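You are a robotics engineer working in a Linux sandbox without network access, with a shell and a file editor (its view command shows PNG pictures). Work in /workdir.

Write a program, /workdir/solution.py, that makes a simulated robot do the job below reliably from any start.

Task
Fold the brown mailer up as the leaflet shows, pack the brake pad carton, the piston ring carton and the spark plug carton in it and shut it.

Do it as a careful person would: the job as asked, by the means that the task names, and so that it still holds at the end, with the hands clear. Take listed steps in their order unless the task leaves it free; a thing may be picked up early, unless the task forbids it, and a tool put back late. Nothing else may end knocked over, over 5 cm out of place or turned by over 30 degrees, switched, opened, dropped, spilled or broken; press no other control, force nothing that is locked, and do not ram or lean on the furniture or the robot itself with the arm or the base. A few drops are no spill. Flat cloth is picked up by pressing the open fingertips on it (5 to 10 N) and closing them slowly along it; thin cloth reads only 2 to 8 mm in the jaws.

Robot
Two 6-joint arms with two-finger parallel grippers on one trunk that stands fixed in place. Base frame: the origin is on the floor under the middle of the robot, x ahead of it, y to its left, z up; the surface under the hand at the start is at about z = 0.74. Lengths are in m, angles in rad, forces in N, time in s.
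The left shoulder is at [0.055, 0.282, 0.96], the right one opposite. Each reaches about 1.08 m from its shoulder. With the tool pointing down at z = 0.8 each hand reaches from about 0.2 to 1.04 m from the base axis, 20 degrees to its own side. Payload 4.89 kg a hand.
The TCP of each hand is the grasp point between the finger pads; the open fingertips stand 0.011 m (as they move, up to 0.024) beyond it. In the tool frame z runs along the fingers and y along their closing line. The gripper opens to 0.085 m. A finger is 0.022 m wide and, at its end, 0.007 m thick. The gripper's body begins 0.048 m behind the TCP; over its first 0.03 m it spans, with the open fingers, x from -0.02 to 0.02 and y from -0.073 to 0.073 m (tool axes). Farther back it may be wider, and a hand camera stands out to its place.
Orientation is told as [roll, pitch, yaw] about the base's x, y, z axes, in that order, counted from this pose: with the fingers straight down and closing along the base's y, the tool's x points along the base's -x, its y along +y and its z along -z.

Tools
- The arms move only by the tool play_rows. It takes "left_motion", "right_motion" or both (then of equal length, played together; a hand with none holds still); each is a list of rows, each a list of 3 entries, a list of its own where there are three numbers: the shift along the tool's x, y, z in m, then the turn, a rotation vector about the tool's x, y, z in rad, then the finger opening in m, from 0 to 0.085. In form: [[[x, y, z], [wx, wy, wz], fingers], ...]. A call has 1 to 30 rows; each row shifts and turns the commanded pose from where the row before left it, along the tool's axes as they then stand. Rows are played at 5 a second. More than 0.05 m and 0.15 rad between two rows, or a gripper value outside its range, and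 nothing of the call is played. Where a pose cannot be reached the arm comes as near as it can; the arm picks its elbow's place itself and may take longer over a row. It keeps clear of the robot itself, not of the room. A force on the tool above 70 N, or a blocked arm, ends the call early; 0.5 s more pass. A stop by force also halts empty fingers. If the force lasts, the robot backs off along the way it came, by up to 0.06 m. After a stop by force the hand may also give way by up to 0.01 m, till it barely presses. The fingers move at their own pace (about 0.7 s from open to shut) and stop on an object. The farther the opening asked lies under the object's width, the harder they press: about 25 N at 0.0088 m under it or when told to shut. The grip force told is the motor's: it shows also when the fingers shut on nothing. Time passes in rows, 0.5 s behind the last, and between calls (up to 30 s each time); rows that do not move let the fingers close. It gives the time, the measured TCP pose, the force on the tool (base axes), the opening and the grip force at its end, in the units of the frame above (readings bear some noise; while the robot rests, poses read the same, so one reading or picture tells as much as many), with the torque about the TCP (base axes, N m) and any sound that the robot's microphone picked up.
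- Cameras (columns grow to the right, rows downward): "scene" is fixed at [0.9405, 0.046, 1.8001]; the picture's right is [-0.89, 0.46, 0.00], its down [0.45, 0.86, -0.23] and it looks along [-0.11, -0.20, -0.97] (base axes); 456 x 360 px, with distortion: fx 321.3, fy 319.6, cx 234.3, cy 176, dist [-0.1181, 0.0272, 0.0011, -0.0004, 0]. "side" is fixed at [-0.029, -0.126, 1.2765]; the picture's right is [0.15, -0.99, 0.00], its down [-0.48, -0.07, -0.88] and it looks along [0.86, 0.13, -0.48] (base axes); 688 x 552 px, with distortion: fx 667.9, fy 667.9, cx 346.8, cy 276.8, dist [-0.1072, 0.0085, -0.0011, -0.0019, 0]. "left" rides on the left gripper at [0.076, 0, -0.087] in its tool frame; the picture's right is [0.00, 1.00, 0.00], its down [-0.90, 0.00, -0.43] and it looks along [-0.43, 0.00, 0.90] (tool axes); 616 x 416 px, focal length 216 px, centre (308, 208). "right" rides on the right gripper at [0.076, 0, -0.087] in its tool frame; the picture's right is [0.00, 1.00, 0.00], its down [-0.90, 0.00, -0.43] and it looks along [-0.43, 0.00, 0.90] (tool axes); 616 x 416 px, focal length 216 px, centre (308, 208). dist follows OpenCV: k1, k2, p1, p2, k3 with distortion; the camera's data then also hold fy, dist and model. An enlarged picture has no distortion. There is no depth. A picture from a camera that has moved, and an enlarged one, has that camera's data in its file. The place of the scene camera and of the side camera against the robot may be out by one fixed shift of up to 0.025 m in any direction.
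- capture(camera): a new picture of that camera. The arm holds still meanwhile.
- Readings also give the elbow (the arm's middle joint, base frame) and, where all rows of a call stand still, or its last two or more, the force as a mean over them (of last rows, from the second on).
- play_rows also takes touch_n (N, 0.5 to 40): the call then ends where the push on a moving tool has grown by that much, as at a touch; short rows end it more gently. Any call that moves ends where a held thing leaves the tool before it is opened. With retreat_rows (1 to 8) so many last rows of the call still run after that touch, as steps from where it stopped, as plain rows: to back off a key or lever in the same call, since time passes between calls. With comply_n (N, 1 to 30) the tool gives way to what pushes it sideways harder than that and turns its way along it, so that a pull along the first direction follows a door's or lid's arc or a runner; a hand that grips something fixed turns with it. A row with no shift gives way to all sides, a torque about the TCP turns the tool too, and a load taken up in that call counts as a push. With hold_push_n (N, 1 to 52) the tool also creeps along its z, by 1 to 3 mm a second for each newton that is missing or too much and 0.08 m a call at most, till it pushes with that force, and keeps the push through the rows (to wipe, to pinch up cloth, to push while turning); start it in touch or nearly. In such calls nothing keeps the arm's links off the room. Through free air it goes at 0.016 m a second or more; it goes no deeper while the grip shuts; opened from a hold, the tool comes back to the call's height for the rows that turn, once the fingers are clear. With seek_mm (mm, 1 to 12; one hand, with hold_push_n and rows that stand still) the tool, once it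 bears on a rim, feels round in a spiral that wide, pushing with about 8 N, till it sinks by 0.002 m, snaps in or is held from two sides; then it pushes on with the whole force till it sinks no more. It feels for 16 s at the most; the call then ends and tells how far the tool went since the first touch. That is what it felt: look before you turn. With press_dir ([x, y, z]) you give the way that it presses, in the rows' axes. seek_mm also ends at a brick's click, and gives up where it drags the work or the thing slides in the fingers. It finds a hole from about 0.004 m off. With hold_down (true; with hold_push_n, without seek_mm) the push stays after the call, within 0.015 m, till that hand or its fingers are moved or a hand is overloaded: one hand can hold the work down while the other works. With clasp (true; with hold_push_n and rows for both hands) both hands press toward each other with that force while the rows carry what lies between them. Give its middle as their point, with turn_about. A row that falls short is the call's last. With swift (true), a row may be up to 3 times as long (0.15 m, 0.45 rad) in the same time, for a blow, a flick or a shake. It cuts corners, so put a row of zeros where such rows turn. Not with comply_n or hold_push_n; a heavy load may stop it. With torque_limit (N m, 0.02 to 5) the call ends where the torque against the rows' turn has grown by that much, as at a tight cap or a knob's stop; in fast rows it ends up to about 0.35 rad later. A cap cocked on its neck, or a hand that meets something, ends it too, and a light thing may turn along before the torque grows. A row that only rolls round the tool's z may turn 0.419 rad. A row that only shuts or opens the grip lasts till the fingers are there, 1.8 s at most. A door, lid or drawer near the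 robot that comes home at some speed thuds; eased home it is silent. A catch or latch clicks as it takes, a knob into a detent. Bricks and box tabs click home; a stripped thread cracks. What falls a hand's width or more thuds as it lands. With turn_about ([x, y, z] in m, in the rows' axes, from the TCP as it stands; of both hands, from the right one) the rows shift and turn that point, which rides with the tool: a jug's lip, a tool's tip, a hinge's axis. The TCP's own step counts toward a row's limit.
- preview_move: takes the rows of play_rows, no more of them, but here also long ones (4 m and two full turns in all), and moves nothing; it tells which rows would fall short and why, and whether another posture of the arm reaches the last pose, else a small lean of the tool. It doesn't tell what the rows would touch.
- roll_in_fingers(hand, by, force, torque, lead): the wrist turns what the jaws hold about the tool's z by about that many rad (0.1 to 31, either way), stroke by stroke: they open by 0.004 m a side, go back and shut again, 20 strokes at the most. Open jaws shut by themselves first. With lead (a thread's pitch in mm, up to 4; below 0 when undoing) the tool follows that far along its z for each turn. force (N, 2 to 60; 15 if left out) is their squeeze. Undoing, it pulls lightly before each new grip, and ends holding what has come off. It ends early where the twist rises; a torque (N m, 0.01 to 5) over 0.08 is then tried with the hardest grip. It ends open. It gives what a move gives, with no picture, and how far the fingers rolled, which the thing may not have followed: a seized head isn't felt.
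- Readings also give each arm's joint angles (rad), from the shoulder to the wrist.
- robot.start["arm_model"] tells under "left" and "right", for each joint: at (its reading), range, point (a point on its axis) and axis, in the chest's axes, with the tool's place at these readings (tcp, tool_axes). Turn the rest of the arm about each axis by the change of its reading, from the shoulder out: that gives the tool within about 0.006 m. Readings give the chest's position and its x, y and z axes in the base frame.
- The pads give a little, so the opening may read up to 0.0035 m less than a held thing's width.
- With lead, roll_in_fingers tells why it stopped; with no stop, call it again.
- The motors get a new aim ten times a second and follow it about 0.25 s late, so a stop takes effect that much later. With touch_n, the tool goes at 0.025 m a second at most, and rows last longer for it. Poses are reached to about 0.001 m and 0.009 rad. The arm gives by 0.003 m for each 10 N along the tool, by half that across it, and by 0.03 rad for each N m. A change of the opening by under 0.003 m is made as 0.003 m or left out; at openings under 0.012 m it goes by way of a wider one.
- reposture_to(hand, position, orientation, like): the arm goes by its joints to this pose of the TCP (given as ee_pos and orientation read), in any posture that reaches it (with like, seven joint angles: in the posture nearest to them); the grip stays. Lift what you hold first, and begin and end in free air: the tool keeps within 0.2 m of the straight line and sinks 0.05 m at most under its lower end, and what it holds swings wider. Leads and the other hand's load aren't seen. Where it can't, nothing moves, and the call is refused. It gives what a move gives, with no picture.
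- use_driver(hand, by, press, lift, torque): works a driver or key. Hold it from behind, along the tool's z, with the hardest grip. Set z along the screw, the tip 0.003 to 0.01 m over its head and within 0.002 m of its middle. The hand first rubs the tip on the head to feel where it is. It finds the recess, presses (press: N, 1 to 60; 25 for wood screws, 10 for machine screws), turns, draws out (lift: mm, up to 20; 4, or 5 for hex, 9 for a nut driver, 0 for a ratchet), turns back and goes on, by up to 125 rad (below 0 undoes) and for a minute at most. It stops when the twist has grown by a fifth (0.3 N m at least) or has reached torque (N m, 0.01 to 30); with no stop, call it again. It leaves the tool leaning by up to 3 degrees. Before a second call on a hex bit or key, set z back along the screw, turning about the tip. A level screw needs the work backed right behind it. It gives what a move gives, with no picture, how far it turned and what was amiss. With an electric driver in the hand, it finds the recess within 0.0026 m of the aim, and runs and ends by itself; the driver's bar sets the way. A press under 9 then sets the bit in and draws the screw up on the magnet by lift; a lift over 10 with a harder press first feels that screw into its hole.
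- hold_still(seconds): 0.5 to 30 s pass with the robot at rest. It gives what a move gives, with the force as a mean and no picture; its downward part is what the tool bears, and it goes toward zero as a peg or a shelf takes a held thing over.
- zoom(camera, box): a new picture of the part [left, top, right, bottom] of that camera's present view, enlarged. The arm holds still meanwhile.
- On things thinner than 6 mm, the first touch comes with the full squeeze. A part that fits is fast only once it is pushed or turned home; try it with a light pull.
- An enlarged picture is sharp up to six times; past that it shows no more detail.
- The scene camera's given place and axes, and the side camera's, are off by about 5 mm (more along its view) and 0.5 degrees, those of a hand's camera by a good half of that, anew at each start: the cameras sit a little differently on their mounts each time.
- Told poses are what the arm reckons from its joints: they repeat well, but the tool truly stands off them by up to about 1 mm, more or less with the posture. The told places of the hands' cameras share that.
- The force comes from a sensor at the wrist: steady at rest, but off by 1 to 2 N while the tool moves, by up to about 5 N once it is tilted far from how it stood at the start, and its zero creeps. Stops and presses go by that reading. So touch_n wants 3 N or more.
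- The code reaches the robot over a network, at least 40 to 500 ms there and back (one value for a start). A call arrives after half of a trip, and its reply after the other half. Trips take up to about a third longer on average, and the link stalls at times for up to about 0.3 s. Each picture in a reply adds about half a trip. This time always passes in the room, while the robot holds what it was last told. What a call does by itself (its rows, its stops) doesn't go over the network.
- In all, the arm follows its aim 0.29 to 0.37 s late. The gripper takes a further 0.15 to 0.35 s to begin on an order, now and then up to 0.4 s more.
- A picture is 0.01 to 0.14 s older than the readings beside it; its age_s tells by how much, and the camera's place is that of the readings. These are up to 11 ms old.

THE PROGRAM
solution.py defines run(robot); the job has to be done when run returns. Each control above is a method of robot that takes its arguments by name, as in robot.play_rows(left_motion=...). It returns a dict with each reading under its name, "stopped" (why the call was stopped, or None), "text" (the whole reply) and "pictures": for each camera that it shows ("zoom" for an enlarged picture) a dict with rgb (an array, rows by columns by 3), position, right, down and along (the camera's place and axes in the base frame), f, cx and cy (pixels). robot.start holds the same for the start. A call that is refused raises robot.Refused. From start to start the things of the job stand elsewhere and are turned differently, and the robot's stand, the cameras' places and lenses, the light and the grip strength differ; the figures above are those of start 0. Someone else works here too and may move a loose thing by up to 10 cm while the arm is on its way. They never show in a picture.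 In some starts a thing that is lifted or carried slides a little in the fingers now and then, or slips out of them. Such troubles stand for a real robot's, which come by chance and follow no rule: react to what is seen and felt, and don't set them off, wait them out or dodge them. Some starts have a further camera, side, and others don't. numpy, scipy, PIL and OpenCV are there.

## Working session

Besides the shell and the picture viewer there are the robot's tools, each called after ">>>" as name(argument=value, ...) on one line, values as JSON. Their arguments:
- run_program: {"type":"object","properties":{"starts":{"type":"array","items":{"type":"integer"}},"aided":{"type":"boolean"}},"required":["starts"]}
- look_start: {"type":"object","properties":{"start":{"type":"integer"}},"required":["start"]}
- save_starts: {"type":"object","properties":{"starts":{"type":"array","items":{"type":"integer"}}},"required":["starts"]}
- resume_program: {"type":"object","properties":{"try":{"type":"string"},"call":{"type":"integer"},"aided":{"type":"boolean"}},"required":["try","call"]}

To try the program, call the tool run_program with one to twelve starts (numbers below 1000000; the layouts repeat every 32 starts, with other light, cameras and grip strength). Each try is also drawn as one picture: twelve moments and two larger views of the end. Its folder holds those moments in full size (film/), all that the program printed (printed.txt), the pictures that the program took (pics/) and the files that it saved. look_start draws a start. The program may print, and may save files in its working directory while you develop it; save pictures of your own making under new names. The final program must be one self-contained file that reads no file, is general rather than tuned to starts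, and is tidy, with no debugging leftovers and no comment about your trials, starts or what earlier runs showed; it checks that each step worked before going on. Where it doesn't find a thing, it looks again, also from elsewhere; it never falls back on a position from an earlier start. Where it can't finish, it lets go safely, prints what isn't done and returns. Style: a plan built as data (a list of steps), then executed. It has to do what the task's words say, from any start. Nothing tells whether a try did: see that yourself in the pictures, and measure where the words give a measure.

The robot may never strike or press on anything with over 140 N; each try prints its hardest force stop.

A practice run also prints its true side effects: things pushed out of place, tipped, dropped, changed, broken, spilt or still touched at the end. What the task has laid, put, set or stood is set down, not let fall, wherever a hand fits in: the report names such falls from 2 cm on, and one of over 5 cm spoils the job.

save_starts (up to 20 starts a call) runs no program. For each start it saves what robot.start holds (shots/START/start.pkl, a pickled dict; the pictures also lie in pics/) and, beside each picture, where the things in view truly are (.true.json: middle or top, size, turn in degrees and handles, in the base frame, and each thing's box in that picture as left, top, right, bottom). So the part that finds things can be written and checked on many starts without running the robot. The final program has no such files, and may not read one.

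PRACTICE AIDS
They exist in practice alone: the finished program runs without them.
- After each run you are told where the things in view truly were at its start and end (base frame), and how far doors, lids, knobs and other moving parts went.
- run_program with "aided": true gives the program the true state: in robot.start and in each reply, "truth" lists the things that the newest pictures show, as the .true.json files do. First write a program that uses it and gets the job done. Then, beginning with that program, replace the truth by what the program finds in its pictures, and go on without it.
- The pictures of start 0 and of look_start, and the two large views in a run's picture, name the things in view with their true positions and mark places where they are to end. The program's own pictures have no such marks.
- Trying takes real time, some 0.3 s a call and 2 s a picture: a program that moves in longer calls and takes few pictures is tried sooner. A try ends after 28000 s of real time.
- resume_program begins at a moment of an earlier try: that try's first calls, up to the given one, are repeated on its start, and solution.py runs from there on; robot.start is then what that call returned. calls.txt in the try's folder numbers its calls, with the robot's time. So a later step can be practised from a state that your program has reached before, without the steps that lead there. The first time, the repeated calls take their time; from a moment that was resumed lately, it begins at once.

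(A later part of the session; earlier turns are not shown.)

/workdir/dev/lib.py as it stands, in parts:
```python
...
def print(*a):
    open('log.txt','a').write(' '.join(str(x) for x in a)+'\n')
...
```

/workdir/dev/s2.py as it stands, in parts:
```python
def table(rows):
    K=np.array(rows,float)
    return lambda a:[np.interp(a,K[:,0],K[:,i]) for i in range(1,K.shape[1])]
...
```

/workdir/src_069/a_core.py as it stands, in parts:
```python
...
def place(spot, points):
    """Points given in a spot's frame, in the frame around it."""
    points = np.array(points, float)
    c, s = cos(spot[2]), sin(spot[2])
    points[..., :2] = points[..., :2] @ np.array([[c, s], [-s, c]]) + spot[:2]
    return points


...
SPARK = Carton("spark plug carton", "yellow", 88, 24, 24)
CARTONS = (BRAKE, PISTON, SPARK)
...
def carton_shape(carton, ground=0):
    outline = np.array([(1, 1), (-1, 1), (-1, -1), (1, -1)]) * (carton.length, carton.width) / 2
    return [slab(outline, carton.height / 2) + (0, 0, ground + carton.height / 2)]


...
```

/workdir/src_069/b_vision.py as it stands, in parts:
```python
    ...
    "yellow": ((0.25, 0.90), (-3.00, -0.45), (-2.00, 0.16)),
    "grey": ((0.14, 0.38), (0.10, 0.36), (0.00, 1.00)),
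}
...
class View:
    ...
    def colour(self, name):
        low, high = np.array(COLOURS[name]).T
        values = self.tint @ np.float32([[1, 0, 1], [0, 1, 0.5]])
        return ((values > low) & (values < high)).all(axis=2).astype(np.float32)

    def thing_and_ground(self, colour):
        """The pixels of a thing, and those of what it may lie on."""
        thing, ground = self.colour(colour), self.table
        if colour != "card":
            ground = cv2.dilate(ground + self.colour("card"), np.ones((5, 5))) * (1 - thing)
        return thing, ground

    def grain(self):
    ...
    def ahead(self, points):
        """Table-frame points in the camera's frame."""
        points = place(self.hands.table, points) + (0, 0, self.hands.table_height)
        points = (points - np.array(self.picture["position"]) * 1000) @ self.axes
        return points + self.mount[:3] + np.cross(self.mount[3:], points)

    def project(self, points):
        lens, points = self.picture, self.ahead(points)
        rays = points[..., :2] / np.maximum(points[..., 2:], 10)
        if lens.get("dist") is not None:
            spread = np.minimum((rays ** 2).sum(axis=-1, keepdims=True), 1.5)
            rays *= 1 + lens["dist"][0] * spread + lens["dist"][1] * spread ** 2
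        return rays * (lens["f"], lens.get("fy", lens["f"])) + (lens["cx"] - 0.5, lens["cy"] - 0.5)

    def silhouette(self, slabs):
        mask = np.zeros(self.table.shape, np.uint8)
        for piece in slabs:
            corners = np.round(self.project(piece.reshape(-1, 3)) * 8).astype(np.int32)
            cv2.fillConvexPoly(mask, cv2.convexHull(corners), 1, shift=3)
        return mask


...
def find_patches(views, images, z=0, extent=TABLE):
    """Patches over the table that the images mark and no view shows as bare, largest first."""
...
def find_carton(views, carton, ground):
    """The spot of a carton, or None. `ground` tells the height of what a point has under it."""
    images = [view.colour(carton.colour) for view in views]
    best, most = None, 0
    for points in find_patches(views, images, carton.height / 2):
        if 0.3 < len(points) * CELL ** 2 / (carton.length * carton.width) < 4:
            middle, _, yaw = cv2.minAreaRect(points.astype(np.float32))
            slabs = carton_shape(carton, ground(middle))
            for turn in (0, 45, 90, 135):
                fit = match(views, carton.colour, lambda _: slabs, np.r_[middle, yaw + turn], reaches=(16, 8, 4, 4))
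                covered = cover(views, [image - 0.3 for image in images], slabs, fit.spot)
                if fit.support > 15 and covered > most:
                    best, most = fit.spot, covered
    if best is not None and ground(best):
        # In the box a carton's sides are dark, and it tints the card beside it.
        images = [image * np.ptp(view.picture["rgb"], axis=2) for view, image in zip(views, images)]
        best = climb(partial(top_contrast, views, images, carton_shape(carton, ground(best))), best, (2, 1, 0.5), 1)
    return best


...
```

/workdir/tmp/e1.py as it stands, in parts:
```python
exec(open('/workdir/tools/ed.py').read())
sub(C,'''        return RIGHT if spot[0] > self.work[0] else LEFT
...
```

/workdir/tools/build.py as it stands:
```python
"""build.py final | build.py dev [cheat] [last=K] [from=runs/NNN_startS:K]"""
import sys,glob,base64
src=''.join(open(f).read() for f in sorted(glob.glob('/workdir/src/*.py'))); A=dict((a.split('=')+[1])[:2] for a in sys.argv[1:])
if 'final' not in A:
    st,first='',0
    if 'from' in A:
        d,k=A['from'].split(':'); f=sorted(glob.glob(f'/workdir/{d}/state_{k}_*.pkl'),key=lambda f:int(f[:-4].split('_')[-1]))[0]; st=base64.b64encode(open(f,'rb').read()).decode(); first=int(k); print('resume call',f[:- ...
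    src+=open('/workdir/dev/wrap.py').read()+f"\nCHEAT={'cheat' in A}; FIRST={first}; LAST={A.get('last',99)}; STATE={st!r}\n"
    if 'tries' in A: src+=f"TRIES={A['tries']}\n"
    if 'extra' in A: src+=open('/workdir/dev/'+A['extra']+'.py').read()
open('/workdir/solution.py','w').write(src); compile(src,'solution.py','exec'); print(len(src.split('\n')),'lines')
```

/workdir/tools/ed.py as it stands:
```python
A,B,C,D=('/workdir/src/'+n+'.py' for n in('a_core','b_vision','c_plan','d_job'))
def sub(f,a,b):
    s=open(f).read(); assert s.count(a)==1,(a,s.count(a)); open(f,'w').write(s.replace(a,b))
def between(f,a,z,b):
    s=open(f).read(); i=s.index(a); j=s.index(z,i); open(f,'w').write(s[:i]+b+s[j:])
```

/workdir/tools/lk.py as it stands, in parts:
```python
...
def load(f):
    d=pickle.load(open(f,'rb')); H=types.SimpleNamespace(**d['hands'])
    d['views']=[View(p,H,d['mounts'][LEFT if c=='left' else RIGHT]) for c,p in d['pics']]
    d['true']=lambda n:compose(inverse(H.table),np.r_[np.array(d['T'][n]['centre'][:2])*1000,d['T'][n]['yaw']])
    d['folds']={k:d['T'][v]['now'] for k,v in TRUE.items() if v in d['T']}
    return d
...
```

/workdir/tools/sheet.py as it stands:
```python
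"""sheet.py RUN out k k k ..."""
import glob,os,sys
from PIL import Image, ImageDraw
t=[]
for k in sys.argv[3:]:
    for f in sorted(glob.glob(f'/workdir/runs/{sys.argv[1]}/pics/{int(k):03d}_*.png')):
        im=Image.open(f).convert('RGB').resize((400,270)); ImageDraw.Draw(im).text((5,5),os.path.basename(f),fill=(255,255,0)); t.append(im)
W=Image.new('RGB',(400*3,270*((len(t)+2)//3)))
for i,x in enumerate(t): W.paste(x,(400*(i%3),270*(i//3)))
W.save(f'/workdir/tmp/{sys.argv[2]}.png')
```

>>> resume_program(try="068_start50", call=204, aided=true)

```text
start 50: the program ran to its end; ended at 453 s after 10 calls; force stops 0; side effects: none; picture: runs/073_start50/film.png
truly, at the start (base frame, m): brown mailer middle [0.706, 0.006, 0.741], turned -63.0 degrees; brake pad carton middle [0.686, 0.256, 0.751], turned 76.0 degrees; brown mailer inside top [0.71, 0.008, 0.743], turned -63.0 degrees; piston ring carton middle [0.462, 0.069, 0.749], turned -90.0 degrees; spark plug carton middle [0.822, -0.309, 0.752], turned -52.0 degrees; brown mailer right front ear middle [0.686, -0.14, 0.741], turned to -0.0 degrees (shut 90.0, open 0.0); brown mailer right inner wall middle [0.79, -0.158, 0.741], turned to 0.0 degrees (shut 90.0, open 0.0); brown mailer right wall top middle [0.777, -0.132, 0.741], turned to 0.0 degrees (shut 90.0, open 0.0); brown mailer right outer wall middle [0.763, -0.105, 0.741], turned to -0.0 degrees (shut 90.0, open 0.0); brown mailer left inner wall middle [0.622, 0.17, 0.741], turned to 0.0 degrees (shut 90.0, open 0.0); brown mailer front wall middle [0.63, -0.033, 0.741], turned to 0.0 degrees (shut 90.0, open 0.0); brown mailer left wall top middle [0.636, 0.144, 0.741], turned to 0.0 degrees (shut 90.0, open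 0.0); brown mailer left front ear middle [0.576, 0.075, 0.741], turned to -0.0 degrees (shut 90.0, open 0.0); brown mailer left outer wall middle [0.649, 0.117, 0.741], turned to -0.0 degrees (shut 90.0, open 0.0); brown mailer right back ear middle [0.836, -0.063, 0.741], turned to 0.0 degrees (shut 90.0, open 0.0); brown mailer left back ear middle [0.726, 0.152, 0.741], turned to 0.0 degrees (shut 90.0, open 0.0)
truly, at the end (base frame, m): brown mailer middle [0.605, -0.079, 0.741], turned -47.0 degrees; brake pad carton middle [0.571, -0.039, 0.754], turned -138.0 degrees; brown mailer inside top [0.608, -0.077, 0.743], turned -47.0 degrees; piston ring carton middle [0.641, -0.113, 0.752], turned 43.0 degrees; spark plug carton middle [0.873, -0.392, 0.752], turned -53.0 degrees; brown mailer left lid wing middle [0.575, 0.037, 0.854], turned to 10.8 degrees (shut 90.0, open 0.0); brown mailer left wall top middle [0.541, -0.009, 0.795], turned to 87.2 degrees (shut 90.0, open 0.0); brown mailer tuck flap middle [0.65, -0.038, 0.932], turned to -0.0 degrees (shut 90.0, open 0.0); brown mailer left back ear middle [0.565, 0.013, 0.767], turned to 89.5 degrees (shut 90.0, open 0.0); brown mailer left outer wall middle [0.538, -0.007, 0.768], turned to 89.5 degrees (shut 90.0, open 0.0); brown mailer left inner wall middle [0.543, -0.012, 0.769], turned to 92.0 degrees (shut 90.0, open 0.0); brown mailer left front ear middle [0.516, -0.032, 0.767], turned to 89.5 degrees (shut 90.0, open 0.0); brown mailer lid middle [0.649, -0.039, 0.852], turned to 0.3 degrees (shut 90.0, open 0.0); brown mailer back wall middle [0.649, -0.039, 0.768], turned to 89.3 degrees (shut 90.0, open 0.0); mailer leaflet middle [1.177, -0.237, 0.873], turned -42.0 degrees; brown mailer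 front wall middle [0.562, -0.12, 0.768], turned to 89.3 degrees (shut 90.0, open 0.0)
truly, parts that move: brown mailer right front ear turns from 90 (shut) to 0 (open) degrees: -0 at the start, -2.2 to 164.8 on the way, 89.5 at the end; brown mailer right inner wall turns from 90 (shut) to 0 (open) degrees: 0 at the start, 0 to 109.7 on the way, 86.6 at the end; brown mailer right wall top turns from 90 (shut) to 0 (open) degrees: 0 at the start, -0.7 to 99.1 on the way, 92.7 at the end; brown mailer right outer wall turns from 90 (shut) to 0 (open) degrees: -0 at the start, -0 to 90.5 on the way, 89.5 at the end; brown mailer left inner wall turns from 90 (shut) to 0 (open) degrees: 0 at the start, 0 to 108 on the way, 92 at the end; brown mailer front wall turns from 90 (shut) to 0 (open) degrees: 0 at the start, -3 to 135.5 on the way, 89.3 at the end; brown mailer left wall top turns from 90 (shut) to 0 (open) degrees: 0 at the start, 0 to 97.7 on the way, 87.2 at the end; brown mailer left front ear turns from 90 (shut) to 0 (open) degrees: -0 at the start, -2.2 to 172 on the way, 89.5 at the end
Stopped: the spark plug carton is no longer where it was.
Not done: trial; fold the lid's right wing; fold the lid's left wing; fold the tuck flap; shut the lid.
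```

```bash
cd /workdir && python3 tools/build.py final; cut -c1-130 runs/073*/log.txt | grep -v "cartons#\|see#"
```

```text
1625 lines
#205 stand_by L -215,61,129.2 F1,-0,0 g0.0 R 215,60,129.7 F-1,0,0 g0.0 | F=89 B=89 LFE=90 RFE=90 LBE=90 RBE=90 LO=90 LT=87 LI=92 R
TRIAL 8 16 24
#208 pick_up R 412,-16,65.4 F-1,0,-0 g48.8 | 
#210 pick_up R 445,-19,66.5 F-0,-0,-0 g48.8 | 
!! Trouble the spark plug carton is no longer where it was
== 11 trial #204-211 t448 F=89 B=89 LFE=90 RFE=90 LBE=90 RBE=90 LO=90 LT=87 LI=92 RO=90 RT=93 RI=87 LW=11 @0,-0,0
#212 draw_back L -229,60,197.2 F0,-0,0 g0.0 | 
#213 draw_back R 445,-19,74.1 F-1,-0,-0 g48.8 ERR-11,-18,-59 |  >> right hand out of reach, approached as far as the arm can: row 
!! Trouble a pose is out of reach
#214 draw_back R 443,-20,96.5 F-0,-0,-0 g48.8 ERR-2,-1,-40 |  >> right hand out of reach, approached as far as the arm can: row 2 
!! Trouble a pose is out of reach
```

```bash
cd /workdir && ls runs/073*/pics | grep png; python3 tools/sheet.py 073_start50 f73 $(ls runs/073*/pics | grep png | tail -3 | cut -c1-3 | sed 's/^0*//'); cat tools/lk.py | head -30
```

```text
243_right.png
245_left.png
246_right.png
249_right.png
251_right.png
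"""helpers to load saved looks"""
import sys,glob,pickle,types,os,time
exec(compile(''.join(open(f).read() for f in sorted(glob.glob('/workdir/src/*.py'))),'sol','exec'))
np.set_printoptions(precision=1,suppress=True,linewidth=220)
TRUE={'front':'front wall','back':'back wall','lid':'lid','tuck':'tuck flap',**{f'{s} {a}':f'{s} {b}' for s in('left','right') for a,b in(('front ear',)*2,('back ear',)*2,('wall','outer wall'),('rim','wall top'),('lining','inner wall'),('wing','lid wing'))}}
def load(f):
    d=pickle.load(open(f,'rb')); H=types.SimpleNamespace(**d['hands'])
    d['views']=[View(p,H,d['mounts'][LEFT if c=='left' else RIGHT]) for c,p in d['pics']]
    d['true']=lambda n:compose(inverse(H.table),np.r_[np.array(d['T'][n]['centre'][:2])*1000,d['T'][n]['yaw']])
    d['folds']={k:d['T'][v]['now'] for k,v in TRUE.items() if v in d['T']}
    return d
def draw(view,slabs=(),im=None,col=(0,255,255)):
    im=np.ascontiguousarray(np.asarray(view.picture['rgb'])[:,:,::-1]) if im is None else im
    for s in slabs: cv2.polylines(im,[np.round(view.project(s[1] if len(slabs)==1 else s.mean(0))*8).astype(np.int32)],True,col,1,cv2.LINE_AA,3)
    return im
```

View /workdir/tmp/f73.png

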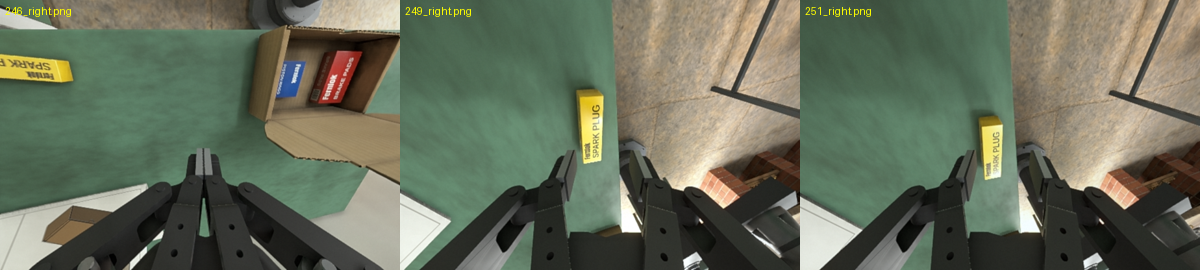

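```bash
cd /workdir && cat > tmp/d1.py <<'EOF'
import sys; sys.path[:0]=['/workdir/tools']
from lk import *
ims=[]
for f in ('look_209','look_211'):
    d=load(f'/workdir/runs/073_start50/{f}.pkl'); v=d['views']; c=SPARK; t=d['true'](c.name); print(f,'true',t)
    images=[x.colour(c.colour) for x in v]
    for p in find_patches(v,images,c.height/2): print('  patch',len(p)*16/(c.length*c.width),p.mean(0))
    s=v[0].silhouette([place(t,x) for x in carton_shape(c)])>0
    print('  share',images[0][s].mean(),'tint',np.percentile(v[0].tint[s],[10,50,90],axis=0).round(2).tolist(),'rgb',np.median(v[0].picture['rgb'][s],axis=0),'table',(v[0].table[s]>.8).mean(), find_carton(v,c,lambda p:0))
    im=np.asarray(v[0].picture['rgb'])[120:300,250:380,::-1]; m=np.dstack([images[0]*0,v[0].table,images[0]])[120:300,250:380]*255
    ims+= [im,m.astype(np.uint8)]
cv2.imwrite('/workdir/tmp/d1.png',cv2.resize(np.hstack(ims),None,fx=2,fy=2,interpolation=0))
EOF
python3 tmp/d1.py
```

```text
look_209 true [743.1  41.2  -7.8]
  patch 0.3939393939393939 [773.2  36.5]
  patch 0.1590909090909091 [736.  49.]
  share 0.5423608 tint [[0.29, -1.19], [0.35, -0.48], [0.44, -0.17]] rgb [231. 203.  95.] table 0.003569728700618753 [775.1  37.1 172.3]
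look_211 true [743.1  41.2  -7.8]
  patch 0.4393939393939394 [763.9  43.3]
  share 0.39726877 tint [[0.26, -0.97], [0.33, -0.36], [0.44, -0.04]] rgb [230. 227. 113.] table 0.004655493482309125 None
```

View /workdir/tmp/d1.png

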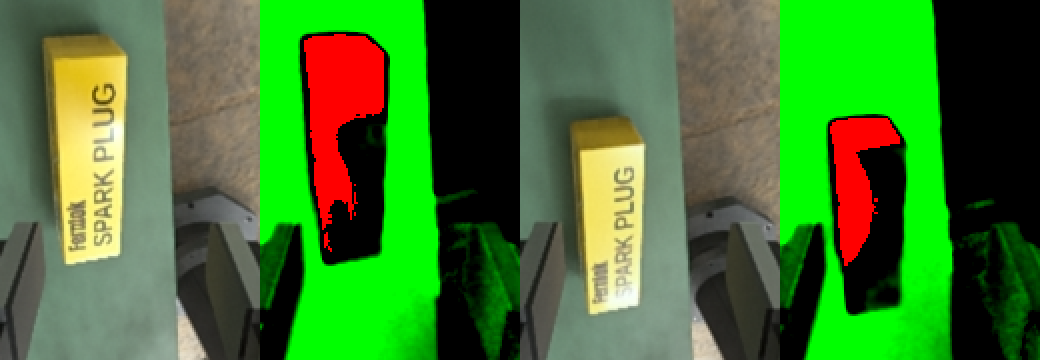

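```bash
cd /workdir && cat > tmp/d2.py <<'EOF'
import sys; sys.path[:0]=['/workdir/tools']
from lk import *
rows=[];keep=[]
for f in sorted(glob.glob('/workdir/runs/0[4-7]*/look_*.pkl')):
    d=pickle.load(open(f,'rb'))
    if d['caller'] not in('pick_up','view_of_inside'): continue
    d=load(f); v=d['views'][0]; keep.append(f)
    for c in CARTONS:
        if c.name not in d['T'] or d['T'][c.name].get('tilt',0): continue
        t=d['true'](c.name); px=v.project(np.r_[t[:2],10]); g=d['T'][c.name]['centre'][2]*1000-740-c.height/2
        if abs(px[0]-308)>90 or not 60<px[1]<225 or v.ahead(np.r_[t[:2],10])[2]<50: continue
        s=cv2.erode(v.silhouette([place(t,x) for x in carton_shape(c,g)]),np.ones((5,5)))>0
        rows.append((v.colour(c.colour)[s].mean(),c.colour,f[14:],d['caller'][:4],np.median(v.picture['rgb'][s],axis=0),np.median(v.light[s])))
pickle.dump(keep,open('/workdir/tmp/cartlooks.pkl','wb'))
for c in CARTONS:
    r=sorted([x for x in rows if x[1]==c.colour],key=lambda x:x[0]); print(c.colour,len(r),np.percentile([x[0] for x in r],[5,25,50])*100)
    for x in r[:6]: print('   %.2f'%x[0],*x[2:5],'%.2f'%x[5])
EOF
time python3 tmp/d2.py; cat tools/t_cart.py
```

```text
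red 204 [81.6 83.5 85. ]
   0.78 058_start14/look_203.pkl view [72. 25. 18.] -1.13
   0.79 058_start14/look_218.pkl view [91. 33. 25.] -0.91
   0.80 058_start27/look_062.pkl pick [164.  70.  63.] -0.08
   0.81 058_start24/look_187.pkl pick [141.  53.  47.] -0.38
   0.81 058_start27/look_047.pkl pick [153.  64.  57.] -0.10
   0.81 062_start33/look_183.pkl view [97. 27. 17.] -1.04
blue 254 [72.5 74.8 77.7]
   0.68 068_start51/look_196.pkl view [37. 47. 70.] -0.71
   0.70 057_start12/look_204.pkl view [42. 58. 83.] -0.63
   0.70 057_start2/look_228.pkl view [39. 52. 79.] -0.62
   0.71 062_start40/look_217.pkl view [35. 50. 79.] -0.58
   0.71 057_start12/look_183.pkl view [40.  56.  88.5] -0.44
   0.71 062_start40/look_232.pkl view [32. 47. 75.] -0.59
yellow 82 [81.7 93.8 97.7]
   0.58 062_start43/look_251.pkl pick [254.  235.   64.5] 0.53
   0.60 073_start50/look_209.pkl pick [234. 208.  96.] 0.53
   0.66 062_start43/look_249.pkl pick [254. 237.  60.] 0.61
   0.79 058_start14/look_208.pkl pick [209. 175.  64.] 0.61
   0.82 062_start43/look_253.pkl pick [254. 234.  59.] 0.61
   0.82 062_start40/look_245.pkl pick [176. 145.  47.] 0.52
exec(open('/workdir/tools/lk.py').read())
from multiprocessing import Pool
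def one(f):
    d=load(f); o=[]
    for c in CARTONS:
        if c.name not in d['T'] or 'brown mailer' not in d['T']: continue
        t=d['true'](c.name); g=round(d['T'][c.name]['centre'][2]*1000-740-c.height/2)
        s=find_carton(d['views'],c,lambda _:g); m=90 if c.length==c.width else 180
        near=min(np.linalg.norm(v.ahead(np.r_[t[:2],10])) for v in d['views'])
        if s is None: o.append((c.colour,near,None,g))
        else: o.append((c.colour,near,np.r_[s[:2]-t[:2],(s[2]-t[2]+m/2)%m-m/2],g))
    return f,d['caller'],o
fs=[f for p in sys.argv[1:] for f in sorted(glob.glob(f'/workdir/runs/{p}/look_*.pkl'))]
fs=[f for f in fs if (d:=pickle.load(open(f,'rb')))['caller'] in('pick_up','view_of_inside','views_from') and d['step']>0]
with Pool(4) as p: R=p.map(one,fs)
E=[]
for f,c,o in R:
    for col,near,e,g in o:
        if near<260 and e is not None: E.append(e)
        if near<260 and (e is None or np.abs(e).max()>1.5) or e is not None and np.abs(e).max()>12: print(f[14:],c,col,round(near),'in' if g else '',e)
print(len(E),'near fits rms',np.sqrt(np.mean(np.square(E),0)))
real	0m15.585s
user	0m11.873s
sys	0m2.109s
```

```bash
cd /workdir && grep -A3 "#24[89] \|#25[02] " runs/062_start43/log.txt | cut -c1-110 | head -12; cat > tmp/d3.py <<'EOF'
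import sys; sys.path[:0]=['/workdir/tools']
from lk import *
Y=[];O=[]
for f in pickle.load(open('/workdir/tmp/cartlooks.pkl','rb')):
    d=load(f); v=d['views'][0]; c=SPARK
    if c.name not in d['T']: continue
    t=d['true'](c.name); px=v.project(np.r_[t[:2],10]); g=d['T'][c.name]['centre'][2]*1000-740-c.height/2
    if abs(px[0]-308)>90 or not 60<px[1]<245 or v.ahead(np.r_[t[:2],10])[2]<50: continue
    m=v.silhouette([place(t,x) for x in carton_shape(c,g)]); s=cv2.erode(m,np.ones((5,5)))>0; ring=(cv2.dilate(m,np.ones((81,81)))>0)&(cv2.dilate(m,np.ones((11,11)))==0)
    X=np.dstack([v.tint,v.light]); col=v.colour('yellow')>0
    if col[s].mean()<.8: print(f[14:],'%.2f'%col[s].mean(),np.percentile(X[s&~col],[5,50,95],axis=0).T.round(2).tolist())
    Y.append(X[s&~col]); O.append((f[14:],X[ring]))
for lo in (.35,.45,.55):
  for rmax,smax in ((.45,.2),(.45,.27),(.4,.3),(.35,.35)):
    G=lambda X:(X[:,2]>lo)&(X[:,0]>.1)&(X[:,0]<rmax)&(X[:,0]+X[:,1]/2<smax)
    o=sorted([(int(G(x).sum()),f) for f,x in O])[::-1]
    print(lo,rmax,smax,'%.2f'%G(np.vstack(Y[-2:])).mean(),[a for a,_ in o[:6]],o[0][1])
EOF
python3 tmp/d3.py
```

```text
#248 pick_up R 291,108,66.0 F-0,1,0 g48.4 | 
  cartons#249 yellow err 2,-31,-0
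#250 pick_up R 292,78,65.8 F-1,1,0 g48.4 | 
  cartons#251 yellow err 1,-0,1
#252 pick_up R 291,109,65.8 F-1,0,-0 g48.4 | 
  cartons#253 yellow err 1,-1,-0
#254 pick_up R 291,108,30.5 F-1,1,-0 g48.4 | 
#255 pick_up R 291,108,14.7 F-0,0,0 g48.4 | 
058_start14/look_208.pkl 0.79 [[0.39, 0.42, 0.46], [-3.45, -0.46, -0.2], [-0.01, 0.4, 0.63]]
062_start43/look_249.pkl 0.66 [[0.21, 0.24, 0.38], [-1.25, -0.95, -0.36], [0.07, 0.65, 0.66]]
062_start43/look_251.pkl 0.58 [[0.19, 0.21, 0.31], [-1.04, -0.92, -0.39], [0.26, 0.62, 0.64]]
073_start50/look_209.pkl 0.60 [[0.29, 0.32, 0.37], [-0.43, -0.28, -0.02], [0.19, 0.63, 0.74]]
073_start50/look_211.pkl 0.44 [[0.26, 0.31, 0.34], [-0.42, -0.24, 0.1], [0.34, 0.69, 0.78]]
0.35 0.45 0.2 0.57 [0, 0, 0, 0, 0, 0] 073_start50/look_211.pkl
0.35 0.45 0.27 0.78 [87, 6, 6, 4, 1, 0] 073_start50/look_211.pkl
0.35 0.4 0.3 0.83 [100, 24, 22, 10, 8, 2] 073_start50/look_211.pkl
0.35 0.35 0.35 0.85 [2690, 1824, 1442, 1432, 832, 810] 055_start10/look_022.pkl
0.45 0.45 0.2 0.51 [0, 0, 0, 0, 0, 0] 073_start50/look_211.pkl
0.45 0.45 0.27 0.69 [0, 0, 0, 0, 0, 0] 073_start50/look_211.pkl
0.45 0.4 0.3 0.74 [8, 7, 6, 1, 0, 0] 068_start63/look_197.pkl
0.45 0.35 0.35 0.76 [1823, 1774, 1430, 1425, 762, 755] 055_start10/look_022.pkl
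0.55 0.45 0.2 0.46 [0, 0, 0, 0, 0, 0] 073_start50/look_211.pkl
0.55 0.45 0.27 0.59 [0, 0, 0, 0, 0, 0] 073_start50/look_211.pkl
0.55 0.4 0.3 0.63 [4, 2, 0, 0, 0, 0] 055_start0/look_208.pkl
0.55 0.35 0.35 0.65 [1686, 1408, 1391, 978, 738, 559] 055_start10/look_198.pkl
```

```bash
cd /workdir; cat > tmp/t_yellow.py <<'EOF'
exec(open('/workdir/tools/lk.py').read())
from multiprocessing import Pool
def one(f):
    d=pickle.load(open(f,'rb'))
    if d['caller'] not in('pick_up','view_of_inside','views_from') or d['step']==0: return []
    d=load(f); o=[]
    for c in (SPARK,):
        if c.name not in d['T']: continue
        t=d['true'](c.name); g=round(d['T'][c.name]['centre'][2]*1000-740-c.height/2)
        s=find_carton(d['views'],c,lambda _:g)
        near=min(np.linalg.norm(v.ahead(np.r_[t[:2],10])) for v in d['views'])
        o.append((f[14:],d['caller'],near,None if s is None else np.r_[s[:2]-t[:2],(s[2]-t[2]+90)%180-90],g))
    return o
with Pool(2) as p: R=sum(p.map(one,sorted(glob.glob('/workdir/runs/0[5-7]*/look_*.pkl'))),[])
for nm,sel in (('table near',lambda r:r[2]<230 and r[4]==0),('box',lambda r:r[4]>0 and r[1]=='view_of_inside'),('far',lambda r:r[1]=='views_from')):
    S=[r for r in R if sel(r)]; E=np.array([r[3] for r in S if r[3] is not None]); print(nm,len(S),'found',len(E),'rms',np.sqrt((E**2).mean(0)).round(2).tolist(),'max',np.abs(E).max(0))
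for r in R:
    if r[3] is not None and np.abs(r[3]).max()>40: print('  off',r)
EOF
export OMP_NUM_THREADS=1 OPENBLAS_NUM_THREADS=1; time python3 tmp/t_yellow.py | cut -c1-150 | head; cat > tmp/e2.py <<'EOF'
exec(open('/workdir/tools/ed.py').read())
sub(B,'''    "grey": ((0.14''','''    "pale": ((0.12, 0.45), (-3.00, 0.05), (-2.00, 0.27)),
    "grey": ((0.14''')
sub(B,'''    def thing_and_ground(self, colour):
        """The pixels of a thing, and those of what it may lie on."""
        thing, ground = self.colour(colour), self.table
        if colour != "card":
            ground = cv2.dilate(ground + self.colour("card"), np.ones((5, 5))) * (1 - thing)
        return thing, ground
''','''    def paint(self, name):
        """The pixels of a carton's colour. Glare may wash out a part of a yellow patch."""
        marked = self.colour(name)
        if name != "yellow":
            return marked
        _, labels = cv2.connectedComponents(np.uint8(marked + self.colour("pale") * (self.light > 0.35)))
        share = np.bincount(labels.ravel(), marked.ravel()) / np.bincount(labels.ravel())
        return np.maximum(marked, share[labels] > 0.2)

    def thing_and_ground(self, colour):
        """The pixels of a thing, and those of what it may lie on."""
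        if colour == "card":
            return self.colour(colour), self.table
        thing = self.paint(colour)
        return thing, cv2.dilate(self.table + self.colour("card"), np.ones((5, 5))) * (1 - thing)
''')
sub(B,'''images = [view.colour(carton.colour) for view in views]''','''images = [view.paint(carton.colour) for view in views]''')
EOF
python3 tmp/e2.py; python3 tmp/t_yellow.py | cut -c1-150 | head
```

```text
table near 52 found 50 rms [4.58, 4.44, 0.45] max [32.  30.8  1.1]
box 32 found 32 rms [0.66, 0.74, 0.47] max [2.2 1.7 1. ]
far 543 found 413 rms [4.46, 4.49, 7.0] max [43.7 37.1 72.5]
  off ('057_start2/look_192.pkl', 'view_of_inside', np.float64(476.11932683351154), array([-6.2, 33.8, 57.2]), 0)
  off ('057_start2/look_213.pkl', 'view_of_inside', np.float64(475.59818759722214), array([-6.8, 33.7, 56.9]), 0)
  off ('057_start21/look_011.pkl', 'pick_up', np.float64(616.7114452156479), array([ 42.1,  14.4, -84.8]), 0)
  off ('062_start47/look_209.pkl', 'view_of_inside', np.float64(454.20504902354327), array([-24.3,  21. ,  89.5]), 0)
  off ('064_start55/look_046.pkl', 'views_from', np.float64(465.7695031381755), array([ 40.4,  34.8, -70.7]), 0)
  off ('064_start55/look_103.pkl', 'views_from', np.float64(466.72697026291246), array([ 42.9,  34.5, -71. ]), 0)
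  off ('064_start55/look_127.pkl', 'views_from', np.float64(466.34353419328284), array([ 43.7,  36. , -72.5]), 0)
table near 52 found 51 rms [0.67, 0.66, 0.49] max [1.6 1.6 0.9]
box 32 found 32 rms [0.65, 0.72, 0.49] max [2.2 1.7 1. ]
far 543 found 420 rms [6.44, 5.58, 8.51] max [59.4 37.6 73.9]
  off ('057_start2/look_192.pkl', 'view_of_inside', np.float64(476.11932683351154), array([-6.7, 33.5, 57.2]), 0)
  off ('057_start2/look_207.pkl', 'view_of_inside', np.float64(475.92139131580655), array([-6.3, 33.6, 57.1]), 0)
  off ('057_start2/look_213.pkl', 'view_of_inside', np.float64(475.59818759722214), array([-6.8, 33.8, 56.9]), 0)
  off ('057_start21/look_011.pkl', 'pick_up', np.float64(616.7114452156479), array([ 45.1,  14.7, -85.3]), 0)
  off ('062_start40/look_069.pkl', 'views_from', np.float64(478.4282081516139), array([ 59.4, -11.7,  18.8]), 0)
  off ('062_start40/look_093.pkl', 'views_from', np.float64(480.3690996385205), array([ 50.3, -15.2,  15.6]), 0)
  off ('064_start55/look_046.pkl', 'views_from', np.float64(465.7695031381755), array([ 41.1,  35.9, -73.9]), 0)
real	1m16.062s
user	2m21.192s
sys	0m1.152s
```

```bash
cd /workdir && ls && wc -l src/*.py && ls runs | tail -30
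```

```text
dev
pics
runs
shots
solution.py
src
src_068
src_069
start0
tmp
tools
  329 src/a_core.py
  333 src/b_vision.py
  355 src/c_plan.py
  617 src/d_job.py
 1634 total
068_start54
068_start55
068_start57
068_start61
068_start63
069_start1024
069_start1026
069_start1028
069_start1029
069_start1030
069_start1037
069_start1044
069_start1045
069_start1048
069_start1051
069_start1052
069_start1054
070_start2049
070_start2051
070_start2055
070_start2056
070_start2057
070_start2058
070_start2059
070_start2060
070_start2062
070_start2063
071_start2049
072_start2049
073_start50
```

```bash
cd /workdir && cat tools/build.py && ls tools tmp/*.py | head -100 && diff -r src src_069
```

```text
"""build.py final | build.py dev [cheat] [last=K] [from=runs/NNN_startS:K]"""
import sys,glob,base64
src=''.join(open(f).read() for f in sorted(glob.glob('/workdir/src/*.py'))); A=dict((a.split('=')+[1])[:2] for a in sys.argv[1:])
if 'final' not in A:
    st,first='',0
    if 'from' in A:
        d,k=A['from'].split(':'); f=sorted(glob.glob(f'/workdir/{d}/state_{k}_*.pkl'),key=lambda f:int(f[:-4].split('_')[-1]))[0]; st=base64.b64encode(open(f,'rb').read()).decode(); first=int(k); print('resume call',f[:-4].split('_')[-1])
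    src+=open('/workdir/dev/wrap.py').read()+f"\nCHEAT={'cheat' in A}; FIRST={first}; LAST={A.get('last',99)}; STATE={st!r}\n"
    if 'tries' in A: src+=f"TRIES={A['tries']}\n"
    if 'extra' in A: src+=open('/workdir/dev/'+A['extra']+'.py').read()
open('/workdir/solution.py','w').write(src); compile(src,'solution.py','exec'); print(len(src.split('\n')),'lines')
tmp/before_wrap.py
tmp/c1.py
tmp/d1.py
tmp/d2.py
tmp/d3.py
tmp/e.py
tmp/e1.py
tmp/e2.py
tmp/g30.py
tmp/last_inside.py
tmp/lf.py
tmp/reachmap.py
tmp/retry.py
tmp/t.py
tmp/t3.py
tmp/t_yellow.py
tmp/ul.py
tmp/ul2.py
tmp/v1.py
tmp/v2.py
tmp/v3.py
tmp/wrap_lines.py

tools:
brief.sh
build.py
col.py
design.py
dry.py
dryall.sh
drymove.py
ed.py
fake.py
last.sh
layouts.pkl
layouts.py
lk.py
looks.py
mk.py
montage.py
rect.py
sheet.py
sweep.sh
t_cart.py
t_corner.py
t_fold.py
t_mail.py
t_surv.py
t_table.py
tables.py
tables2.py
truth.py
diff -r src/b_vision.py src_069/b_vision.py
9d8
<     "pale": ((0.12, 0.45), (-3.00, 0.05), (-2.00, 0.27)),
38,46d36
<     def paint(self, name):
<         """The pixels of a carton's colour. Glare may wash out a part of a yellow patch."""
<         marked = self.colour(name)
<         if name != "yellow":
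<             return marked
<         _, labels = cv2.connectedComponents(np.uint8(marked + self.colour("pale") * (self.light > 0.35)))
<         share = np.bincount(labels.ravel(), marked.ravel()) / np.bincount(labels.ravel())
<         return np.maximum(marked, share[labels] > 0.2)
< 
49,52c39,42
<         if colour == "card":
<             return self.colour(colour), self.table
<         thing = self.paint(colour)
<         return thing, cv2.dilate(self.table + self.colour("card"), np.ones((5, 5))) * (1 - thing)
---
>         thing, ground = self.colour(colour), self.table
>         if colour != "card":
>             ground = cv2.dilate(ground + self.colour("card"), np.ones((5, 5))) * (1 - thing)
>         return thing, ground
279c269
<     images = [view.paint(carton.colour) for view in views]
---
>     images = [view.colour(carton.colour) for view in views]
diff -r src/c_plan.py src_069/c_plan.py
309,311c309
<         """The hand that serves a spot. What lies behind the mailer is the left hand's, whose way is free."""
<         x, y = place(inverse(self.work), spot[:2])
<         return RIGHT if x > 0.4 * y else LEFT
---
>         return RIGHT if spot[0] > self.work[0] else LEFT
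338,339c336,337
<         ways = product(turns, (8, 16, 24, 32, 40), (0, -8, 8, -16, 16), (carton.width + 24, carton.width + 12))
<         return max((Grasp(carton, side, *way, depth) for way in ways), key=merit)
---
>         return max((Grasp(carton, side, turn, lean, tilt, carton.width + spare, depth)
>                     for turn, lean, tilt, spare in product(turns, (8, 16, 24, 32), (0, -8, 8), (24, 12))), key=merit)
diff -r src/d_job.py src_069/d_job.py
155d154
<         side = site.side_of(site.cartons[carton])
158c157
<             lift = self.lift_over(self.here(spot))
---
>             side, lift = grasp.side, self.lift_over(self.here(spot))
169,170d167
<             if site.side_of(site.cartons[carton]) != side:
<                 raise Trouble(f"the {carton.name} now lies on the other hand's side")
194,195d190
<         idle = -self.site.side_of(self.site.cartons[carton])
<         self.hands.move(idle, place_pose(self.site.work, standby(idle)))
```

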